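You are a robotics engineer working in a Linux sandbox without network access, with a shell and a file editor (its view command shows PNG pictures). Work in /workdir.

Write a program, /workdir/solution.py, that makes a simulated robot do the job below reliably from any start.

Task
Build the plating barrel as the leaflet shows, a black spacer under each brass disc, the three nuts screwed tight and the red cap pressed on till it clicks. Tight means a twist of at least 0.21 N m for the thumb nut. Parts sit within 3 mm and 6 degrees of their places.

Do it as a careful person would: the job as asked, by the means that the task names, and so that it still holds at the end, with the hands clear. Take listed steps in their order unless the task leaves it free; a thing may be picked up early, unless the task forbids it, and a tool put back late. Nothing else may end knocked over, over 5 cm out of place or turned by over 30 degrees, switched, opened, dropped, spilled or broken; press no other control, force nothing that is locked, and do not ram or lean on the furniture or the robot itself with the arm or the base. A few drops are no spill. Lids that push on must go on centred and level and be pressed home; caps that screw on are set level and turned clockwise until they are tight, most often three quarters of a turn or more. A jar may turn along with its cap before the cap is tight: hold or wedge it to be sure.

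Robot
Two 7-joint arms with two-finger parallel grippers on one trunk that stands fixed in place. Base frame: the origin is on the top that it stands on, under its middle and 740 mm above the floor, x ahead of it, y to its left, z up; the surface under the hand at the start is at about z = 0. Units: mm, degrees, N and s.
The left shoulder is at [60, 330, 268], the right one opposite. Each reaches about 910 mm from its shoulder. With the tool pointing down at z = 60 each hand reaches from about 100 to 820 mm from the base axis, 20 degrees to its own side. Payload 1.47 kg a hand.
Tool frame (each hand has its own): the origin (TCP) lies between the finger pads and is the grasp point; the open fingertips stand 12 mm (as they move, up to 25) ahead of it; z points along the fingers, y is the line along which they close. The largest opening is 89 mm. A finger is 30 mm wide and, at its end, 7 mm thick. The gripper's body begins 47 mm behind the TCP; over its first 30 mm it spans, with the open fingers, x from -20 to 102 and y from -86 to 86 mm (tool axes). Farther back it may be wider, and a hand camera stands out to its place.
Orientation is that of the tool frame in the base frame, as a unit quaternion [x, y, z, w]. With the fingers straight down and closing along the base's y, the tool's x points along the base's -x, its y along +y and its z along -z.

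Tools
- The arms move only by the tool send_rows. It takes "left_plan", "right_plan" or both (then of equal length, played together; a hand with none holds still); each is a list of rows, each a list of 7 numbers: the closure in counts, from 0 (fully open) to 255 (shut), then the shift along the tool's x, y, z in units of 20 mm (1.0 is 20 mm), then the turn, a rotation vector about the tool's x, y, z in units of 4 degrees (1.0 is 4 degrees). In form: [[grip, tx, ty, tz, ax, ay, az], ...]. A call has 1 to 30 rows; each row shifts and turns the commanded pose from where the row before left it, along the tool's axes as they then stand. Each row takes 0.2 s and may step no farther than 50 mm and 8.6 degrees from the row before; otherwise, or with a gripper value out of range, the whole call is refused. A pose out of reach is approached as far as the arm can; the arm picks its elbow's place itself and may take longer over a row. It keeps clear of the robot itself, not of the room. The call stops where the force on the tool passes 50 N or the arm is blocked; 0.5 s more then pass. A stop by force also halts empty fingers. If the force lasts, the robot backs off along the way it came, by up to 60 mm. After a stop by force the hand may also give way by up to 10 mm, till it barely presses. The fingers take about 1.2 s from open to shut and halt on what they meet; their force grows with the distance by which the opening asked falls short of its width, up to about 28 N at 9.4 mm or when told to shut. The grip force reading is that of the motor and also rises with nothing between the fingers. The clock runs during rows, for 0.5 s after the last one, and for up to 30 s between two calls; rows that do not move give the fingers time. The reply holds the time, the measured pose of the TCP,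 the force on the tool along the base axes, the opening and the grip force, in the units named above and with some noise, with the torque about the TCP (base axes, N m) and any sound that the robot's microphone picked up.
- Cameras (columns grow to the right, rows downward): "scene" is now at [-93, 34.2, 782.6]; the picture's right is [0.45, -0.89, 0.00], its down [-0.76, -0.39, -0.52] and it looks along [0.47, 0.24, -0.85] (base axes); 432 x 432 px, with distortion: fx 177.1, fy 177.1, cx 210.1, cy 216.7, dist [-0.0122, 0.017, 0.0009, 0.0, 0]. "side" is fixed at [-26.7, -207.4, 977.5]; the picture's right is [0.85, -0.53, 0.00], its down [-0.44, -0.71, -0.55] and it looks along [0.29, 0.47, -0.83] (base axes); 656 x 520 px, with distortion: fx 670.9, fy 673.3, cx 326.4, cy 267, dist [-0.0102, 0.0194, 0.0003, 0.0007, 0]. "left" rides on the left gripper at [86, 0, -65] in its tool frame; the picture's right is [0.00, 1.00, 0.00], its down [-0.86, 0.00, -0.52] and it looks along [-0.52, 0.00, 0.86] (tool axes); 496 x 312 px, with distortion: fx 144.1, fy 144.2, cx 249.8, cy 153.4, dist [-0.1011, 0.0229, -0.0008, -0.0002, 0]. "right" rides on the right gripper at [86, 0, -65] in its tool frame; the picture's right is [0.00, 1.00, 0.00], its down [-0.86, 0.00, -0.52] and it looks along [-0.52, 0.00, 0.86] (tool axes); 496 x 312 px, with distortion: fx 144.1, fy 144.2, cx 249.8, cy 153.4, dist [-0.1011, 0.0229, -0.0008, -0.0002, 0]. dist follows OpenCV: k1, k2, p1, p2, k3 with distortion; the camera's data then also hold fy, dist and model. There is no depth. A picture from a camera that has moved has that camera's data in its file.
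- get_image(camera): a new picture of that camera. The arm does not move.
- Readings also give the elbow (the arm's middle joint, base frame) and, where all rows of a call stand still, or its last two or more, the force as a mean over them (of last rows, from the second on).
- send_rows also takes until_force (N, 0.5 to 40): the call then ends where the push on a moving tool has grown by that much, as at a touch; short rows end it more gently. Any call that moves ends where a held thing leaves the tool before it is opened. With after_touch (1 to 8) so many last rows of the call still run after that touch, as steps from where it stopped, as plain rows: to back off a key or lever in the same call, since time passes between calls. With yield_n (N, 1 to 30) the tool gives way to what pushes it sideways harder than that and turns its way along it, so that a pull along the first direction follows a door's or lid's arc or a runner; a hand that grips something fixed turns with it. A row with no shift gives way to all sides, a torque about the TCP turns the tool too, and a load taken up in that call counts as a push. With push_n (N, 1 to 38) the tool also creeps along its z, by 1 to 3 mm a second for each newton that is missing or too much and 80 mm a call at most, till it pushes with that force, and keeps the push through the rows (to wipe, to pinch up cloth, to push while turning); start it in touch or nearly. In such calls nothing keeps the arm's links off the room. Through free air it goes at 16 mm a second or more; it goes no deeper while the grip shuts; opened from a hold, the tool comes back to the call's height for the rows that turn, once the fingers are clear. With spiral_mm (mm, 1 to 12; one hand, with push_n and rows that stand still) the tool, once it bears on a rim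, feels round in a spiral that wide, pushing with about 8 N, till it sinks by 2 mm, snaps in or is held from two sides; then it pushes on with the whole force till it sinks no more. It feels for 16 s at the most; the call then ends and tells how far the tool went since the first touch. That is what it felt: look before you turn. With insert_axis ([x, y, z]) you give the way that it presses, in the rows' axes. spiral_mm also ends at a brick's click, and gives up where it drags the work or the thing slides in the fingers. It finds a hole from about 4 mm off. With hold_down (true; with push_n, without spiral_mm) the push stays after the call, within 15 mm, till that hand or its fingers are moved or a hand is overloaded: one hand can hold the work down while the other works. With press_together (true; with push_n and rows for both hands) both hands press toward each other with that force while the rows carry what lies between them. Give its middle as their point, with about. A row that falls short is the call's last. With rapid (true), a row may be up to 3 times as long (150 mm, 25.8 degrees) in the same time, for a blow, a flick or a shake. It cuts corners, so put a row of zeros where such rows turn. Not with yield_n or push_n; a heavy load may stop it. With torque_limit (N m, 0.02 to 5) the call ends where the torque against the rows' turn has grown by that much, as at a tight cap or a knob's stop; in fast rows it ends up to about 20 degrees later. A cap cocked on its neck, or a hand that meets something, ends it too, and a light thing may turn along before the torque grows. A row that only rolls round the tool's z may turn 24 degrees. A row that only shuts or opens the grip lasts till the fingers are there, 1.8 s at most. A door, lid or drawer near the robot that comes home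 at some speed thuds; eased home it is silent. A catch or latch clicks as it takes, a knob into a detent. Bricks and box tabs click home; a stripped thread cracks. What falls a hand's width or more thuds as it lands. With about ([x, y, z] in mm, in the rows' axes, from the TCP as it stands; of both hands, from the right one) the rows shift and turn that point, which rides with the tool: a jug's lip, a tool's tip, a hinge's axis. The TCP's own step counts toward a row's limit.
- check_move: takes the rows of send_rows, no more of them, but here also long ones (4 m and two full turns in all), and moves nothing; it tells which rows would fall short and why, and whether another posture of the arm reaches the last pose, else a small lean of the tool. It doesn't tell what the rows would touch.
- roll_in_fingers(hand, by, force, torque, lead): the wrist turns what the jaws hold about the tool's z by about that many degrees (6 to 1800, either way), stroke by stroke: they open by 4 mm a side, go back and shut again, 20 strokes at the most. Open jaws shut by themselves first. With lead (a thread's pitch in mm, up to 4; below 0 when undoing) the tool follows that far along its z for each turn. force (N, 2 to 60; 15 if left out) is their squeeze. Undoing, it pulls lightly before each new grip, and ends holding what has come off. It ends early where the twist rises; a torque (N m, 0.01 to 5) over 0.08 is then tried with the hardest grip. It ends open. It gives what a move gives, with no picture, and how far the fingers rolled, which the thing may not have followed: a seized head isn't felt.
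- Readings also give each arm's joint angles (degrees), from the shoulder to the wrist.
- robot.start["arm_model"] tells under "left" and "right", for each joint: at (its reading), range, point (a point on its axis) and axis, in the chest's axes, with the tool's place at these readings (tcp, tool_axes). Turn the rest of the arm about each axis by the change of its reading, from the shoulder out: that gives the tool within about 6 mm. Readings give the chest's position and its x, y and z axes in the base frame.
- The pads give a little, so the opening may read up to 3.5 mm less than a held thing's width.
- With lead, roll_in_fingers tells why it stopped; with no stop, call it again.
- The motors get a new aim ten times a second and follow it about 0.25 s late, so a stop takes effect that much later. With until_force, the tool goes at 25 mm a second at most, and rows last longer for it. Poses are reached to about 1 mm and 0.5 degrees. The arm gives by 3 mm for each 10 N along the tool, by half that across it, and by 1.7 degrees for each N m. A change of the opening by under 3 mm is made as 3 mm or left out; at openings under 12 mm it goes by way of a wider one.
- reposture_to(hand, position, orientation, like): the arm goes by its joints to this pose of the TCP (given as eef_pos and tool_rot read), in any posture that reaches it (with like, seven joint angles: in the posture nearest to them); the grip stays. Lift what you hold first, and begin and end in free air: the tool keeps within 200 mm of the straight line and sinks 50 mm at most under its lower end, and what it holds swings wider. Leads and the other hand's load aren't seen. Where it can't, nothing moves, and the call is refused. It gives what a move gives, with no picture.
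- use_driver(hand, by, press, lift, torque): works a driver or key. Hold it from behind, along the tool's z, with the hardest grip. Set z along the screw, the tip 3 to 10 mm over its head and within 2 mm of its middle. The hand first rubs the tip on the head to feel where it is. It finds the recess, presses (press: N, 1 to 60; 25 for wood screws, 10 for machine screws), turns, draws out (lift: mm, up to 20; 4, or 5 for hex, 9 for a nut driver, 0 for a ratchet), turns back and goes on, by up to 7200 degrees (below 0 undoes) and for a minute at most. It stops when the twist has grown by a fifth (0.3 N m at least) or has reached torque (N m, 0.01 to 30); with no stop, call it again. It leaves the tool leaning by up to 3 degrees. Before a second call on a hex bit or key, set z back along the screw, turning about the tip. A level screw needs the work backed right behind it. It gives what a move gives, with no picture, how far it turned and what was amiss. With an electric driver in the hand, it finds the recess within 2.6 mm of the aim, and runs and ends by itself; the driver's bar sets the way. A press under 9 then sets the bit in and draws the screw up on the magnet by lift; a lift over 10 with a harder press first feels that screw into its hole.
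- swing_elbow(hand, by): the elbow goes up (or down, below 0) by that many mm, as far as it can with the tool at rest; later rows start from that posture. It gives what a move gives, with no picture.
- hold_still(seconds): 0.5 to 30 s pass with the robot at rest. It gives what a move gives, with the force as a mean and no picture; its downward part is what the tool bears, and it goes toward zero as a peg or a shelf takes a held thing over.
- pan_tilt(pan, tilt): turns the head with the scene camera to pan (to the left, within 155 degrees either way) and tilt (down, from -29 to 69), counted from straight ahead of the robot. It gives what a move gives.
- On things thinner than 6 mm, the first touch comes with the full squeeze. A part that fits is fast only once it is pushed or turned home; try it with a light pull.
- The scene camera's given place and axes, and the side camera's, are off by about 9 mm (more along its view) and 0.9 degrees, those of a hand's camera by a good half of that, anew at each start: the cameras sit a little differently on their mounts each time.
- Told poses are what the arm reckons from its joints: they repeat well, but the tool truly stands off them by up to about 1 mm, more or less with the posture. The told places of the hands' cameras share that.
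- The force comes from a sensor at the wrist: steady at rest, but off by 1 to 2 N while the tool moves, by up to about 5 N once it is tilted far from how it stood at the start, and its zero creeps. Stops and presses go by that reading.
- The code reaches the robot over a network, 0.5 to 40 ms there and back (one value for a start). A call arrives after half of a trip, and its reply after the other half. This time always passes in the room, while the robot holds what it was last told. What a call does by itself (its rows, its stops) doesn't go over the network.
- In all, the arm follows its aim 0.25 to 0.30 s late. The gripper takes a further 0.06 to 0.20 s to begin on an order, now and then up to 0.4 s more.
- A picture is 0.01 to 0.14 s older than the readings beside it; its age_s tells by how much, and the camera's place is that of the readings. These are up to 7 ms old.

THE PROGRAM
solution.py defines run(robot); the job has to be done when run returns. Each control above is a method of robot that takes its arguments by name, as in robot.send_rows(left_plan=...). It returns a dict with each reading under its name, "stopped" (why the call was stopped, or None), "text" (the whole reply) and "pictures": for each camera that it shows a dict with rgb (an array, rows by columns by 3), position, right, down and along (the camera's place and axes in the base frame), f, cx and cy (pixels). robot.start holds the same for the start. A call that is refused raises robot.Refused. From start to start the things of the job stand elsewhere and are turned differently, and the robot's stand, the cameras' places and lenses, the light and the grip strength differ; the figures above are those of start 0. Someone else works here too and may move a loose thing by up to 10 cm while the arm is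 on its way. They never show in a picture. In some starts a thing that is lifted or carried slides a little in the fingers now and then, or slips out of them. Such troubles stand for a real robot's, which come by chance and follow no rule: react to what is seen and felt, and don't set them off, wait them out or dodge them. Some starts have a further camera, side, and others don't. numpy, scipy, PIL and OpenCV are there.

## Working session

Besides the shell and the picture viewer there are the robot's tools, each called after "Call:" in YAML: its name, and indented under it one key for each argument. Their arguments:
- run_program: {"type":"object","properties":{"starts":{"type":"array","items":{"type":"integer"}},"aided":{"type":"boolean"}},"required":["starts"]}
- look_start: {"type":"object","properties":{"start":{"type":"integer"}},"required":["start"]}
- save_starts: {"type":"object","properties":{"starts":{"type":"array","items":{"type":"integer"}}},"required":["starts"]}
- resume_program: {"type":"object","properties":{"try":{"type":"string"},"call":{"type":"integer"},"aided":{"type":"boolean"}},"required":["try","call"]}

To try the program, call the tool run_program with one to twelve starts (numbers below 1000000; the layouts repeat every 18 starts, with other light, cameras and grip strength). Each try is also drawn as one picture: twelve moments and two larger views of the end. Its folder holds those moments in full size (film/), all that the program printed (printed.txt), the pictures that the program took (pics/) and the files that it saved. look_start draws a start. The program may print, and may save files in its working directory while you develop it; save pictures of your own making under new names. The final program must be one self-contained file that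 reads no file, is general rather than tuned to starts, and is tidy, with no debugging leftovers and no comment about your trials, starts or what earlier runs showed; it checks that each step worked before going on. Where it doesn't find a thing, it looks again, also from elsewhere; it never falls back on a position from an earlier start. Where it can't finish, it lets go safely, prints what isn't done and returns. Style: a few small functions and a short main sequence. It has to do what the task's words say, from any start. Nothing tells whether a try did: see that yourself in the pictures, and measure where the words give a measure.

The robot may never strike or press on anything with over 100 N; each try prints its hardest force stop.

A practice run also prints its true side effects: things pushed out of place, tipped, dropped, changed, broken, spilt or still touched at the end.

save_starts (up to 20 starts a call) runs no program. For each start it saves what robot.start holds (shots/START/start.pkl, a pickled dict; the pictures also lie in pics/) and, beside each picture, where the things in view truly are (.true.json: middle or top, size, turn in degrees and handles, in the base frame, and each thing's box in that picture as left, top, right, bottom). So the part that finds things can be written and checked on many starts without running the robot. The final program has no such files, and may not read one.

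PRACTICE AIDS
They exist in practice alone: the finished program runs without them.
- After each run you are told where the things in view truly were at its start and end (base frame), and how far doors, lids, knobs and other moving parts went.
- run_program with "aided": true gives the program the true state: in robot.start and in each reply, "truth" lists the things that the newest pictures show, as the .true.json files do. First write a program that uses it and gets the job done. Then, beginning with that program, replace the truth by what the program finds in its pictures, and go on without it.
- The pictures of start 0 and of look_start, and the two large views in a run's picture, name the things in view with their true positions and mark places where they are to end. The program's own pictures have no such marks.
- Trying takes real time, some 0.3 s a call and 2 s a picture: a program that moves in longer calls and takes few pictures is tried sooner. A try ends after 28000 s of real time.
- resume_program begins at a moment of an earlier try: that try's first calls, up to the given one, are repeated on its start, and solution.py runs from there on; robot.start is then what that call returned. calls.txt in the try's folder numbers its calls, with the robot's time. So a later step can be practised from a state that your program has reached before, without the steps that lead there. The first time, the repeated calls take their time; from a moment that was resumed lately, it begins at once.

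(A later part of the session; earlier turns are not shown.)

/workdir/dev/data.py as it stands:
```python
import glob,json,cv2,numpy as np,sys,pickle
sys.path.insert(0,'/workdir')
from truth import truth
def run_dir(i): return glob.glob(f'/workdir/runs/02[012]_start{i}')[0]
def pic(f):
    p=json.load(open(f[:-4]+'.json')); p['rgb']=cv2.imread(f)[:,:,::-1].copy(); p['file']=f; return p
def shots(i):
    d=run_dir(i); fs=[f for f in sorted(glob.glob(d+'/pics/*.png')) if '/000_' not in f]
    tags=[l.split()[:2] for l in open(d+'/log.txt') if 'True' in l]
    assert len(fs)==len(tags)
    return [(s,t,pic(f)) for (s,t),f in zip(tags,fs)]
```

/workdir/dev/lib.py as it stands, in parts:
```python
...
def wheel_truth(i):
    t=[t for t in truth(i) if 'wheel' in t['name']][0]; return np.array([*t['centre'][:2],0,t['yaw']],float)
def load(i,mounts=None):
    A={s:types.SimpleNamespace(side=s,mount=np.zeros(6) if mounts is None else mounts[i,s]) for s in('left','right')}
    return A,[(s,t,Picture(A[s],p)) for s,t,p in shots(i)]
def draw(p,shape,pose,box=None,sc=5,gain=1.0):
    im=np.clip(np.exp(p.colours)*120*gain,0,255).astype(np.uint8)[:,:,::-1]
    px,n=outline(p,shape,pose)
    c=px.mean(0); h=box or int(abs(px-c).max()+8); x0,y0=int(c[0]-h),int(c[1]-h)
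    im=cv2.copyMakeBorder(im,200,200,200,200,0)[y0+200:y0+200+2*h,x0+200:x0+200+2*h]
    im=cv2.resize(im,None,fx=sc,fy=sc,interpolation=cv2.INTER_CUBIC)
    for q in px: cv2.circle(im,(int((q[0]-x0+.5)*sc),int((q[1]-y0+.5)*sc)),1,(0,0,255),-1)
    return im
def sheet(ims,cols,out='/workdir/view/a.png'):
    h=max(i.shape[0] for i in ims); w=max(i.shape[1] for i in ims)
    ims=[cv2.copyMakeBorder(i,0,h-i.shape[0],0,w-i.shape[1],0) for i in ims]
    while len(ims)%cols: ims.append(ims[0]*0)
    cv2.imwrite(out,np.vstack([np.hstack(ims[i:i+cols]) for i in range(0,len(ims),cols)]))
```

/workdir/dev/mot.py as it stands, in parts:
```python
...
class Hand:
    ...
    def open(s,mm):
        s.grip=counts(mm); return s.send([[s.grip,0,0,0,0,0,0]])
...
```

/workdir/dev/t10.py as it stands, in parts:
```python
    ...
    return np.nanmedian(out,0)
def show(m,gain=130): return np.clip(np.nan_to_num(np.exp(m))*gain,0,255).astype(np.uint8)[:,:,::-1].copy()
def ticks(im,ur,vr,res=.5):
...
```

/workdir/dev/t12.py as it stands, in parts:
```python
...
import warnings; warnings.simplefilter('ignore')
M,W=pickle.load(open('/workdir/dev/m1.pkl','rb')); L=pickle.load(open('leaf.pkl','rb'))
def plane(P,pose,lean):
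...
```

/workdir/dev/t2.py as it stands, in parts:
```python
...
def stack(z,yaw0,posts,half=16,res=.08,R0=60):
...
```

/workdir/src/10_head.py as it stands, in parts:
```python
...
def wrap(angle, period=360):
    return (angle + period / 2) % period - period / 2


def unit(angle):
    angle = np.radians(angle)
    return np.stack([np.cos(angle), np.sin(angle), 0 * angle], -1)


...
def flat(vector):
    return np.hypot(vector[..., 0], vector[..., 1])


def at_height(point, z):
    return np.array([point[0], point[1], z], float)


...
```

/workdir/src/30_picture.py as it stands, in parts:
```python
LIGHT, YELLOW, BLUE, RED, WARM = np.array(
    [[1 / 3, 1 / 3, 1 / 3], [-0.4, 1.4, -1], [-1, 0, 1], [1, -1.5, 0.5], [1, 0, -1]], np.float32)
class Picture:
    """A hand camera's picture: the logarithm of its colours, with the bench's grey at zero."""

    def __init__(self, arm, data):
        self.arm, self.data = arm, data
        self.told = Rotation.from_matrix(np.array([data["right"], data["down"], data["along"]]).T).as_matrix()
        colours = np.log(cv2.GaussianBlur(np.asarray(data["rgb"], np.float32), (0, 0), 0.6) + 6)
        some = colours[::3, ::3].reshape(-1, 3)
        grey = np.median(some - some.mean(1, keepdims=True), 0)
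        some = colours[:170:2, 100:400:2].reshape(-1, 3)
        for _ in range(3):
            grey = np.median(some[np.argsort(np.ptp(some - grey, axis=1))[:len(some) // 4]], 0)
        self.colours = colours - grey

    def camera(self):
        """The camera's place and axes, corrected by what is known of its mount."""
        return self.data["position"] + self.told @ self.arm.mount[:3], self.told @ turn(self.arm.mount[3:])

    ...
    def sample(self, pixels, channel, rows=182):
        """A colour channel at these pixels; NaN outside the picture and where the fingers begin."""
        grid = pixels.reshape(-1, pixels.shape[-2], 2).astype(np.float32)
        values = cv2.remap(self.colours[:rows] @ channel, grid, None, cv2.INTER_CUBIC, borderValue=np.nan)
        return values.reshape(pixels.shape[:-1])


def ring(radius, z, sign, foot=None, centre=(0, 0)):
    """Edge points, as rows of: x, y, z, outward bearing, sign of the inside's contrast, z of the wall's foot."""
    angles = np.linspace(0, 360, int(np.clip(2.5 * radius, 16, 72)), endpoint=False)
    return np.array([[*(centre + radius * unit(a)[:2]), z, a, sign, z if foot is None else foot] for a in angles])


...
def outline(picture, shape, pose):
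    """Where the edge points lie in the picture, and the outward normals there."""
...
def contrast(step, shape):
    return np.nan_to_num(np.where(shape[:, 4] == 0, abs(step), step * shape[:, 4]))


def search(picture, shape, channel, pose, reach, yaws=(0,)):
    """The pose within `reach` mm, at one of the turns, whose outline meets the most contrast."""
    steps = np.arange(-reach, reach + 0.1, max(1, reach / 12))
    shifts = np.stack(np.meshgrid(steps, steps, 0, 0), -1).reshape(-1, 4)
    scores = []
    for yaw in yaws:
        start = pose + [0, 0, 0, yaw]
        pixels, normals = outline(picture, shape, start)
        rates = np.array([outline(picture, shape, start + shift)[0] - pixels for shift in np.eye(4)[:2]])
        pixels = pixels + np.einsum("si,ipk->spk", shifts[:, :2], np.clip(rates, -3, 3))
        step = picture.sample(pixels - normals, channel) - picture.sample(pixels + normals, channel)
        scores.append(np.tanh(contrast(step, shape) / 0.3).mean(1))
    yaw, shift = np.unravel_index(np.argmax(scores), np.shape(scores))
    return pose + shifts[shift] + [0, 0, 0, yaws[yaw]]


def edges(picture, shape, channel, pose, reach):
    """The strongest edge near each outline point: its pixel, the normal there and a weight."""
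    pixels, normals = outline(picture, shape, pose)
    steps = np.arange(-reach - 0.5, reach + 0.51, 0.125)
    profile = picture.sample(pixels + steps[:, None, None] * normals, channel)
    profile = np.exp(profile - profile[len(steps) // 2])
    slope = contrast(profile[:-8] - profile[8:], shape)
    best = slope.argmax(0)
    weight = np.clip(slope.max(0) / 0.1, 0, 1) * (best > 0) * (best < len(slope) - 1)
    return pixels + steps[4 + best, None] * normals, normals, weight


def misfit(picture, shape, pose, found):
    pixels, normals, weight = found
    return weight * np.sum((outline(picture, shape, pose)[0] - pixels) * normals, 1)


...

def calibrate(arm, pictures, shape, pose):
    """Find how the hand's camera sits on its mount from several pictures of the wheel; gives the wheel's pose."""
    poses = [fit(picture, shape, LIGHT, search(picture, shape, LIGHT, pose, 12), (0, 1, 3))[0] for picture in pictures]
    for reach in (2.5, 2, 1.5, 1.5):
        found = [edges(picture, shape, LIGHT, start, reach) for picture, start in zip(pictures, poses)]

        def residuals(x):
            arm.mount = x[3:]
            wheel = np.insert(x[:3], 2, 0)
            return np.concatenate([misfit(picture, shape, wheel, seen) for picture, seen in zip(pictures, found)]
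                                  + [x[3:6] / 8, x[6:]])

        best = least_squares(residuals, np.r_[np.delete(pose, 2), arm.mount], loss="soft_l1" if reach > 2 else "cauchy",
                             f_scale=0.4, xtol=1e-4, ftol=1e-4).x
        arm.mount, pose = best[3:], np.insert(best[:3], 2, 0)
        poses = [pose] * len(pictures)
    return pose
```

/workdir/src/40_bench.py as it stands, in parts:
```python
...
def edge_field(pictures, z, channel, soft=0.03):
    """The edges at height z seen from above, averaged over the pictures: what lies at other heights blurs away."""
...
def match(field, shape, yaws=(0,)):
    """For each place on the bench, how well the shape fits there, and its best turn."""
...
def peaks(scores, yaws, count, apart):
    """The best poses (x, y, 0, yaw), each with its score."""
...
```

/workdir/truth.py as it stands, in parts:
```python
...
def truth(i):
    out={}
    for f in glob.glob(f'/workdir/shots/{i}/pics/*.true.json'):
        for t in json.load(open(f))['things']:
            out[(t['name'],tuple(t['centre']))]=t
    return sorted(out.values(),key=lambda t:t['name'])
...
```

View /workdir/view/a.png

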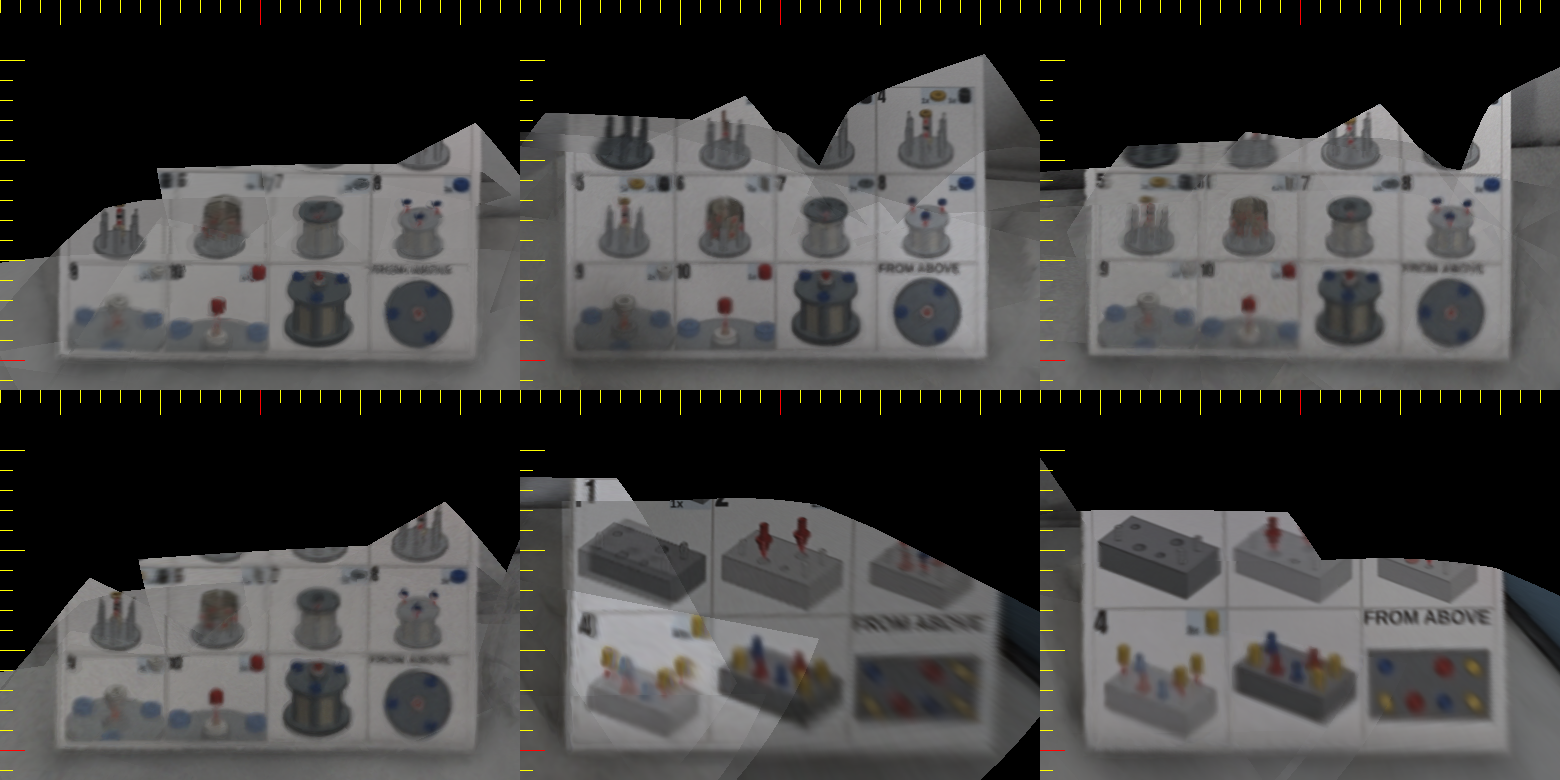

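```bash
cd /workdir/dev; cat > t13.py <<'E'
from lib import *
M,W=pickle.load(open('/workdir/dev/m1.pkl','rb')); L=pickle.load(open('leaf.pkl','rb'))
K={'spacer':(np.vstack([ring(9.5,0,-1)]),12,LIGHT,.12),'disc':(ring(18,0,1),6,YELLOW,.1),'nut':(ring(15,0,1),12,BLUE,.1),
 'bush':(np.vstack([ring(16,0,1),ring(5.5,0,-1),ring(5.5,0,-1)]),22,LIGHT,.04)}
def inside(c,yaw,l,w):
    d=GRID-np.array(c[:2]); return (abs(d@unit(yaw)[:2])<l/2)&(abs(d@unit(yaw+90)[:2])<w/2)
for i in range(18):
    A,S=load(i,M); P=[p for s,t,p in S if t in sys.argv[1:]]; tr=truth(i)
    rod=[t for t in tr if 'rod' in t['name']][0]; pn=[t for t in tr if 'panel' in t['name']]
    pl=np.array([t for t in tr if 'plate' in t['name']][0]['centre'])
    tc=rod['centre']+84*unit(rod['yaw'])-62*unit(rod['yaw']+90)
    m=inside(tc,rod['yaw'],250,210)|inside(np.mean([t['centre'] for t in pn],0),pn[0]['yaw'],90,236)|(flat(GRID-pl[:2])<90)|(flat(GRID-wheel_truth(i)[:2])<95)
    m|=(flat(GRID-[60,330])<80)|(flat(GRID-[60,-330])<80)|(flat(GRID)<60)
    for p,s in L[i][:2]:
        if s>.36: m|=inside(p[:3]+150*unit(p[3]),p[3],320,440)
    out=[]
    for k,(sh,z,ch,soft) in K.items():
        T=[np.array(t['centre']) for t in tr if k in t['name'] and t['foot_top_z'][0]<3]
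        s,y=match(edge_field(P,z,ch,soft),sh); s[m]=-1
        out.append(' '.join(f"{s:.2f}"[1:]+(f"*{min(flat(p[:3]-t) for t in T):.0f}" if T and min(flat(p[:3]-t) for t in T)<15 else '') for p,s in peaks(s,y,3 if k=='bush' else 5,30))+(f" /{len(T)}"if k!='nut' else ''))
    print(i,*out,sep=' | ')
E
python3 t13.py survey; python3 t13.py survey wheel rack plate
```

```text
0 | .74*1 .70*2 .67*4 .55 .48 /3 | .71*1 .35 .29 .28 .15 /1 | .84 .83 .74 .40 .36 | .86*1 .36 .33 /1
1 | .75*2 .71*3 .61*1 .56 .46 /3 | .70*1 .35 .32 .29 .18 /1 | .80 .45 .44 .25 .25 | .88*1 .37 .31 /1
2 | .81*0 .78*2 .69*1 .54 .53 /3 | .73*1 .69*0 .28 .25 .22 /2 | .83 .81 .41 .38 .28 | .91*1 .36 .30 /1
3 | .80*2 .77*4 .51 .49 .45 /2 | .76*1 .70*2 .70*3 .22 .18 /3 | .51 .41 .22 .21 .20 | .86*0 .33 .29 /1
4 | .78*3 .76*2 .57 .56 .51 /2 | .76*1 .71*1 .20 .18 .17 /2 | .80 .48 .37 .21 .21 | .88*1 .33 .32 /1
5 | .76*1 .51 .48 .46 .43 /1 | .71*1 .69*1 .28 .24 .22 /2 | .81 .80 .75 .40 .33 | .88*1 .30 .27 /1
6 | .80*2 .77*1 .72*3 .53 .53 /3 | .74*1 .74*1 .24 .23 .21 /2 | .83 .82 .39 .34 .22 | .86*1 .31 .31 /1
7 | .77*0 .76*2 .75*1 .58 .54 /3 | .77*0 .75*1 .74*1 .25 .21 /3 | .41 .38 .25 .24 .20 | .84*1 .34 .32 /1
8 | .82*1 .81*1 .78*1 .48 .47 /3 | .69*1 .30 .27 .24 .19 /1 | .82 .81 .41 .36 .29 | .35 .32 .28 /0
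9 | .77*1 .69*1 .50 .47 .43 /2 | .69*2 .68*2 .64*1 .32 .25 /3 | .82 .80 .37 .35 .25 | .77*1 .32 .28 /1
10 | .83*1 .79*2 .73*0 .55 .50 /3 | .76*1 .75*1 .72*1 .35 .28 /3 | .84 .83 .79 .36 .34 | .88*1 .37 .30 /1
11 | .81*1 .73*2 .72*4 .51 .51 /3 | .71*0 .69*2 .18 .17 .17 /2 | .83 .76 .41 .32 .30 | .88*1 .31 .29 /1
12 | .81*2 .79*2 .77*3 .47 .47 /3 | .77*1 .76*1 .73*2 .24 .22 /3 | .85 .82 .40 .36 .32 | .85*1 .32 .30 /1
13 | .82*0 .81*1 .80*1 .51 .47 /3 | .74*3 .74*1 .68*1 .20 .18 /3 | .44 .35 .33 .26 .22 | .88*1 .37 .32 /1
14 | .81*2 .74*1 .74*2 .54 .50 /3 | .69*1 .19 .18 .14 .13 /1 | .81 .76 .66 .43 .32 | .88*1 .37 .33 /1
15 | .80*1 .76*1 .69*2 .49 .49 /3 | .76*1 .66*1 .36 .29 .27 /2 | .81 .78 .39 .37 .24 | .85*1 .36 .32 /1
16 | .77*3 .72*1 .66*0 .55 .51 /3 | .77*1 .20 .19 .19 .17 /1 | .83 .83 .79 .44 .37 | .84*1 .33 .30 /1
17 | .76*2 .73*1 .70*3 .56 .50 /3 | .75*0 .35 .28 .27 .19 /1 | .85 .84 .81 .40 .38 | .83*1 .43 .33 /1
0 | .81*3 .78*3 .72*1 .55 .47 /3 | .78*1 .35 .29 .28 .15 /1 | .81 .80 .77 .40 .36 | .91*1 .36 .33 /1
1 | .82*3 .75*3 .70*2 .50 .46 /3 | .76*1 .35 .32 .29 .18 /1 | .78 .45 .44 .25 .25 | .91*1 .37 .31 /1
2 | .81*2 .80*3 .80*3 .53 .52 /3 | .78*1 .75*2 .28 .25 .22 /2 | .81 .79 .41 .38 .28 | .91*1 .36 .30 /1
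3 | .84*1 .84*4 .51 .49 .47 /2 | .81*1 .75*3 .68*2 .22 .18 /3 | .51 .41 .23 .20 .20 | .85*0 .33 .29 /1
4 | .83*3 .78*2 .57 .57 .51 /2 | .81*1 .72*1 .20 .18 .17 /2 | .80 .48 .37 .21 .20 | .92*1 .33 .32 /1
5 | .75*2 .51 .48 .47 .43 /1 | .78*2 .74*2 .28 .24 .22 /2 | .79 .77 .76 .40 .33 | .90*1 .30 .27 /1
6 | .82*3 .80*2 .77*1 .60 .53 /3 | .77*1 .74*2 .24 .23 .21 /2 | .86 .82 .39 .34 .21 | .88*1 .31 .31 /1
7 | .78*2 .74*0 .71*1 .58 .54 /3 | .79*0 .74*1 .74*1 .25 .21 /3 | .41 .38 .25 .25 .21 | .87*1 .34 .32 /1
8 | .83*2 .79*1 .75*1 .48 .46 /3 | .73*1 .30 .27 .24 .19 /1 | .81 .81 .41 .36 .29 | .47 .35 .28 /0
9 | .73*1 .69*3 .47 .46 .46 /2 | .74*1 .71*0 .70*1 .32 .25 /3 | .80 .79 .37 .35 .25 | .84*1 .32 .28 /1
10 | .83*1 .80*2 .76*1 .54 .51 /3 | .79*1 .79*1 .78*1 .35 .28 /3 | .85 .81 .78 .36 .34 | .91*1 .37 .30 /1
11 | .78*2 .73*2 .68*2 .51 .50 /3 | .76*0 .68*2 .18 .17 .17 /2 | .85 .80 .41 .32 .31 | .88*1 .31 .29 /1
12 | .77*2 .75*1 .73*2 .47 .47 /3 | .80*0 .77*1 .77*1 .24 .22 /3 | .84 .84 .40 .36 .29 | .85*1 .32 .30 /1
13 | .81*2 .80*1 .79*2 .55 .47 /3 | .79*1 .77*3 .74*1 .20 .18 /3 | .44 .36 .35 .26 .24 | .86*3 .37 .32 /1
14 | .84*2 .84*2 .83*2 .57 .51 /3 | .78*1 .19 .18 .14 .13 /1 | .82 .78 .64 .43 .32 | .89*1 .37 .33 /1
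15 | .82*2 .80*3 .79*1 .52 .48 /3 | .74*1 .67*1 .36 .29 .27 /2 | .82 .81 .39 .37 .24 | .82*1 .36 .31 /1
16 | .78*1 .72*1 .71*3 .54 .51 /3 | .81*1 .20 .19 .19 .17 /1 | .84 .83 .76 .44 .37 | .90*1 .33 .30 /1
17 | .79*2 .77*2 .75*3 .56 .54 /3 | .80*0 .35 .28 .27 .19 /1 | .85 .84 .84 .40 .38 | .88*1 .43 .33 /1
```

```bash
cd /workdir; python3 - <<'E'
s=open('src/30_picture.py').read()
a=s.index('def search(');b=s.index('def edges(')
s=s[:a]+'''def search(pictures, shape, channel, pose, reach, yaws=(0,)):
    """The pose within `reach` mm, at one of the turns, whose outline meets the most contrast; and that contrast."""
    steps = np.linspace(-reach, reach, 2 * min(reach, 12) + 1)
    shifts = np.stack(np.meshgrid(steps, steps, 0, 0), -1).reshape(-1, 4)
    scores = np.zeros((len(yaws), len(shifts)))
    for picture in pictures:
        for score, yaw in zip(scores, yaws):
            start = pose + [0, 0, 0, yaw]
            pixels, normals = outline(picture, shape, start)
            rates = np.array([outline(picture, shape, start + shift)[0] - pixels for shift in np.eye(4)[:2]])
            pixels = pixels + np.einsum("si,ipk->spk", shifts[:, :2], np.clip(rates, -3, 3))
            step = picture.sample(pixels - normals, channel) - picture.sample(pixels + normals, channel)
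            score += np.tanh(contrast(step, shape) / 0.3).mean(1) / len(pictures)
    yaw, shift = np.unravel_index(scores.argmax(), scores.shape)
    return pose + shifts[shift] + [0, 0, 0, yaws[yaw]], scores.max()


'''+s[b:]
a=s.index('def misfit(');b=s.index('def calibrate(')
s=s[:a]+'''def misfit(pictures, shape, pose, found):
    return np.concatenate([weight * np.sum((outline(picture, shape, pose)[0] - pixels) * normals, 1)
                           for picture, (pixels, normals, weight) in zip(pictures, found)])


def fit(pictures, shape, channel, pose, free=(0, 1)):
    """Refine the free entries of a pose (x, y, z, yaw) by the edges; also the share of the outline that agrees."""
    basis = np.eye(4)[list(free)]
    for reach in (2.5, 2, 1.5):
        found = [edges(picture, shape, channel, pose, reach) for picture in pictures]
        change = least_squares(lambda x: np.r_[misfit(pictures, shape, pose + x @ basis, found), x / 50],
                               np.zeros(len(basis)), loss="cauchy", f_scale=0.4, xtol=1e-3, ftol=1e-4).x
        pose = pose + change @ basis
    weights = np.concatenate([weight for _, _, weight in found])
    return pose, np.mean(weights * (abs(misfit(pictures, shape, pose, found)) < 0.7))


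def calibrate(arm, pictures, shape, pose):
    """Find how the hand's camera sits on its mount from several pictures of the wheel; gives the wheel's pose."""
    poses = [fit([picture], shape, LIGHT, search([picture], shape, LIGHT, pose, 14, (-4, 0, 4))[0], (0, 1, 3))[0]
             for picture in pictures]
    for reach in (2.5, 2, 1.5, 1.5):
        found = [edges(picture, shape, LIGHT, start, reach) for picture, start in zip(pictures, poses)]

        def residuals(x):
            arm.mount = x[3:]
            return np.r_[misfit(pictures, shape, np.insert(x[:3], 2, 0), found), x[3:6] / 8, x[6:]]

        best = least_squares(residuals, np.r_[np.delete(pose, 2), arm.mount], loss="soft_l1" if reach > 2 else "cauchy",
                             f_scale=0.4, xtol=1e-4, ftol=1e-4).x
        arm.mount, pose = best[3:], np.insert(best[:3], 2, 0)
        poses = [pose] * len(pictures)
    return pose
'''
open('src/30_picture.py','w').write(s)
E
cd dev; cat > t14.py <<'E'
from lib import *
from t10 import patch,show,ticks
M,W=pickle.load(open('/workdir/dev/m1.pkl','rb'))
def near(P,pose,n):
    ok=[p for p in P if np.isfinite(p.sample(outline(p,ring(25,0,1),pose)[0],LIGHT)).all()]
    return sorted(ok,key=lambda p:2*flat(p.camera()[0]-pose[:3])+p.camera()[0][2])[:n]
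ims=[]
for i in range(18):
    A,S=load(i,M); P=[p for s,t,p in S]; tr=truth(i)
    rod=[t for t in tr if 'rod' in t['name']][0]
    slot=lambda u,v:np.r_[at_height(rod['centre']+u*unit(rod['yaw'])+v*unit(rod['yaw']+90),0),0]
    o=[]
    for nm,sh,ch,ps in [('cap',ring(9.5,20,1,0),RED,[slot(112,0)]),('nut',ring(15,16,1,0),BLUE,[slot(168,v) for v in (0,-62,-124)])]:
        for p in ps:
            Q=near(P,p,6)
            q,s=max((search(Q,sh,ch,p+[0,0,z,0],4) for z in range(10,50,3)),key=lambda r:r[1])
            if s>.35:
                q,sup=fit(Q,sh,ch,q,(0,1,2)); o.append(f"{nm} {s:.2f} {sup:.2f} {np.round((q-p)[:3],1)}")
    w=W[i,'left']; Q=[p for s,t,p in S if t=='wheel']
    st=[search(Q,STUDS,LIGHT,w+[0,0,0,y],0)[1] for y in (60,0)]
    pl=[t for t in tr if 'plate' in t['name']][0]; p=np.r_[pl['centre'][:2],0,pl['yaw']+60]
    Q=[p for s,t,p in S if t=='plate'] or near(P,p,1)
    q,s=search(Q,PLATE,LIGHT,p+[3,-3,0,0],8,np.arange(0,120,3)); q,sup=fit(Q,PLATE,LIGHT,q,(0,1,3))
    print(i,'stud',np.round(st,2),'plate',round(s,2),round(sup,2),np.round(wrap(q-p,120)[[0,1,3]],1),*o)
    if i in(1,5,8,13): ims.append(draw(Q[0],PLATE,q,sc=4))
sheet(ims,4)
E
python3 t14.py
```

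```text
0 stud [0.13 0.03] plate 0.71 0.92 [ 1.7  0.  -0.3] cap 0.81 0.38 [-3. -1. 14.]
1 stud [0.09 0.03] plate 0.49 0.58 [-0.6 -0.8 -0.5] cap 0.85 0.36 [ 0.9 -2.8 20.4] nut 0.95 0.38 [ 0.7 -1.3 15.8] nut 0.92 0.37 [ 0.7 -1.5 16.1]
2 stud [0.29 0.03] plate 0.5 0.49 [ 0.2  1.1 -0.1] cap 0.78 0.29 [ 0.9 -4.5 18.4] nut 0.91 0.39 [-1.2  0.3 12. ]
3 stud [ 0.04 -0.  ] plate 0.51 0.59 [ 0.3  1.9 -0.1] cap 0.71 0.34 [-4.3  3.7 14.8] nut 0.81 0.30 [-4.9  2.1 16.6] nut 0.82 0.31 [-1.5  0.5 13.8] nut 0.78 0.29 [-1.2  2.8 15.3]
4 stud [0.06 0.06] plate 0.54 0.63 [-0.1  0.3  0.1] cap 0.79 0.31 [-1.3  3.1 16.9] nut 0.71 0.27 [ 3.8 -4.4 22.2] nut 0.79 0.29 [-0.4 -3.5 15.5]
5 stud [ 0.02 -0.02] plate 0.5 0.57 [-0.1  0.3  0.7] cap 0.81 0.38 [ 1.4 -6.1 16.7]
6 stud [0.21 0.06] plate 0.48 0.49 [-1.2  0.7  0.5] cap 0.80 0.44 [ 0.6 -0.9 27.6] nut 0.74 0.34 [ 0.7 -2.5 15.1]
7 stud [0.16 0.06] plate 0.52 0.68 [ 0.3  0.5 -0.6] cap 0.81 0.41 [ 0.6 -5.1 19. ] nut 0.82 0.36 [-0.5  2.7 17.8] nut 0.81 0.30 [-0.4  1.6 15.8] nut 0.79 0.31 [ 0.3  0.8 16.2]
8 stud [0.15 0.03] plate 0.46 0.57 [-0.3  0.9 -0.9] cap 0.74 0.36 [-0.9  1.7 12.8] nut 0.85 0.31 [-1.  -0.2 13.3]
9 stud [0.02 0.05] plate 0.55 0.64 [-0.4  0.1 -0.3] cap 0.80 0.35 [-0.6 -2.7 12.2] nut 0.92 0.34 [ 1.8 -2.8 12.6]
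10 stud [0.12 0.05] plate 0.52 0.65 [ 0.8 -0.3 -0.1] cap 0.74 0.33 [-2.1  0.1 15.1]
11 stud [0.12 0.06] plate 0.5 0.59 [-0.6  1.1 -0.5] cap 0.73 0.25 [ 2.4  0.8 10.9] nut 0.82 0.34 [ 0.8  4.  16.6]
12 stud [0.16 0.02] plate 0.5 0.63 [-0.3  1.1  0.2] cap 0.84 0.39 [ 0.5 -0.5 27.1] nut 0.80 0.36 [ 2.8 -0.6 14.9]
13 stud [0.04 0.01] plate 0.5 0.5 [-0.1  0.6 -0.4] cap 0.82 0.32 [-1.2 -0.4 24.5] nut 0.88 0.31 [-1.5  1.8 16.5] nut 0.85 0.32 [-1.3  0.8 15. ] nut 0.76 0.39 [-1.   1.7 17.3]
14 stud [ 0.14 -0.01] plate 0.62 0.72 [ 1.3 -1.7  0.3] cap 0.59 0.31 [ 3.2 -3.3 22.4]
15 stud [0.18 0.06] plate 0.57 0.59 [-0.5 -0.7 -1. ] cap 0.82 0.42 [-2.1 -2.7 13.9] nut 0.91 0.31 [-1.5  1.7 12.7]
16 stud [0.06 0.05] plate 0.54 0.64 [ 0.1 -0.3  0.3] cap 0.70 0.29 [ 2.  -4.2 20.6]
17 stud [0.11 0.01] plate 0.52 0.52 [-1.1 -0.6  0.3] cap 0.83 0.29 [ 0.6 -1.7 10.2]
```

View /workdir/view/a.png

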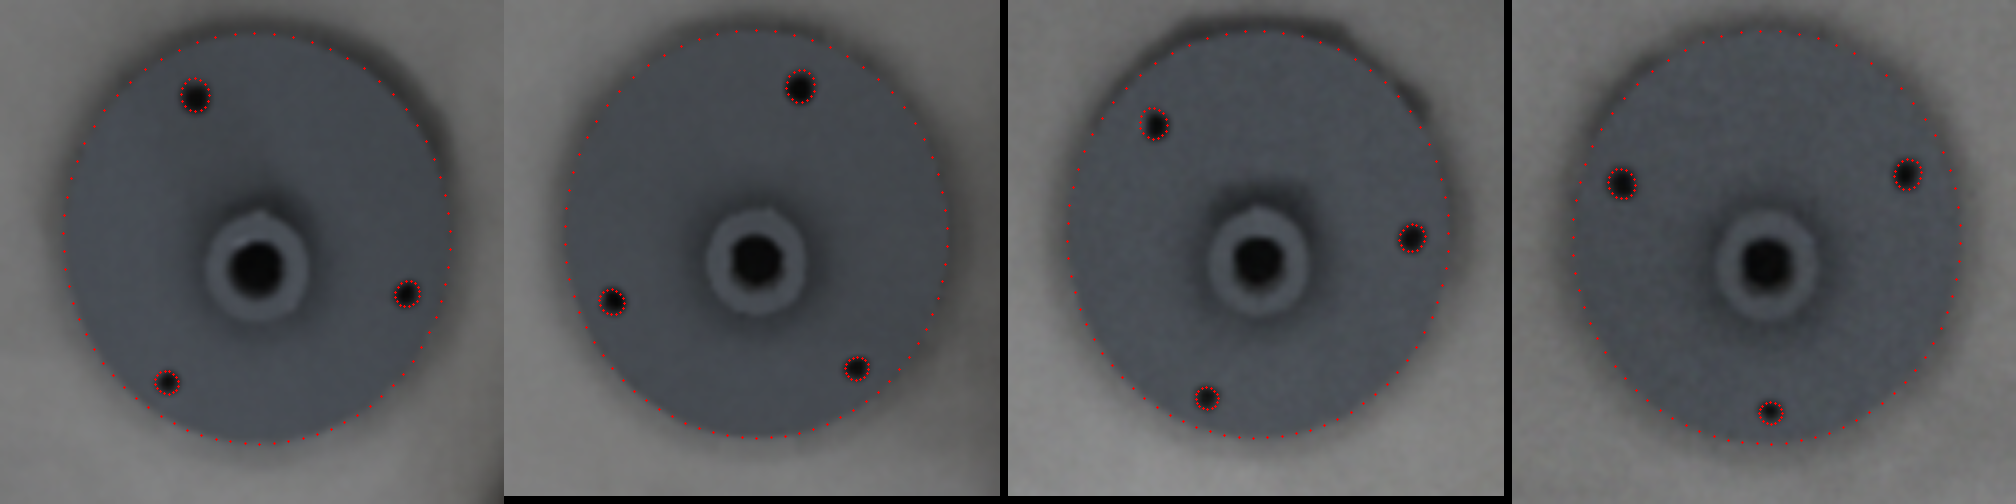

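```bash
cd /workdir; python3 - <<'E'
s=open('src/30_picture.py').read()
s=s.replace('''the logarithm of its colours, with the bench's grey at zero."""''','''its colours are scaled so that the bench's grey is (1, 1, 1)."""''')
s=s.replace("self.colours = colours - grey","self.colours = np.exp(colours - grey)")
s=s.replace("""    profile = np.exp(profile - profile[len(steps) // 2])
""","")
s=s.replace("slope.max(0) / 0.1, 0, 1","slope.max(0) / 0.06, 0, 1").replace("contrast(step, shape) / 0.3","contrast(step, shape) / 0.2")
open('src/30_picture.py','w').write(s)
for f in ('dev/lib.py','dev/t10.py'):
    s=open(f).read(); s=s.replace("np.exp(p.colours)","p.colours").replace("np.exp(m)","m"); open(f,'w').write(s)
E
cd dev; cat > t15.py <<'E'
from lib import *
M,W=pickle.load(open('/workdir/dev/m1.pkl','rb'))
ims=[]
for i in (0,4,5,9,13,15):
    A,S=load(i,M); Q=[p for s,t,p in S if t=='wheel' and s=='left']
    ims.append(draw(Q[1],STUDS[::4],W[i,'left']+[0,0,0,60],box=85,sc=3,gain=1.6))
sheet(ims,3)
E
python3 t15.py
```

```text
(no output)
```

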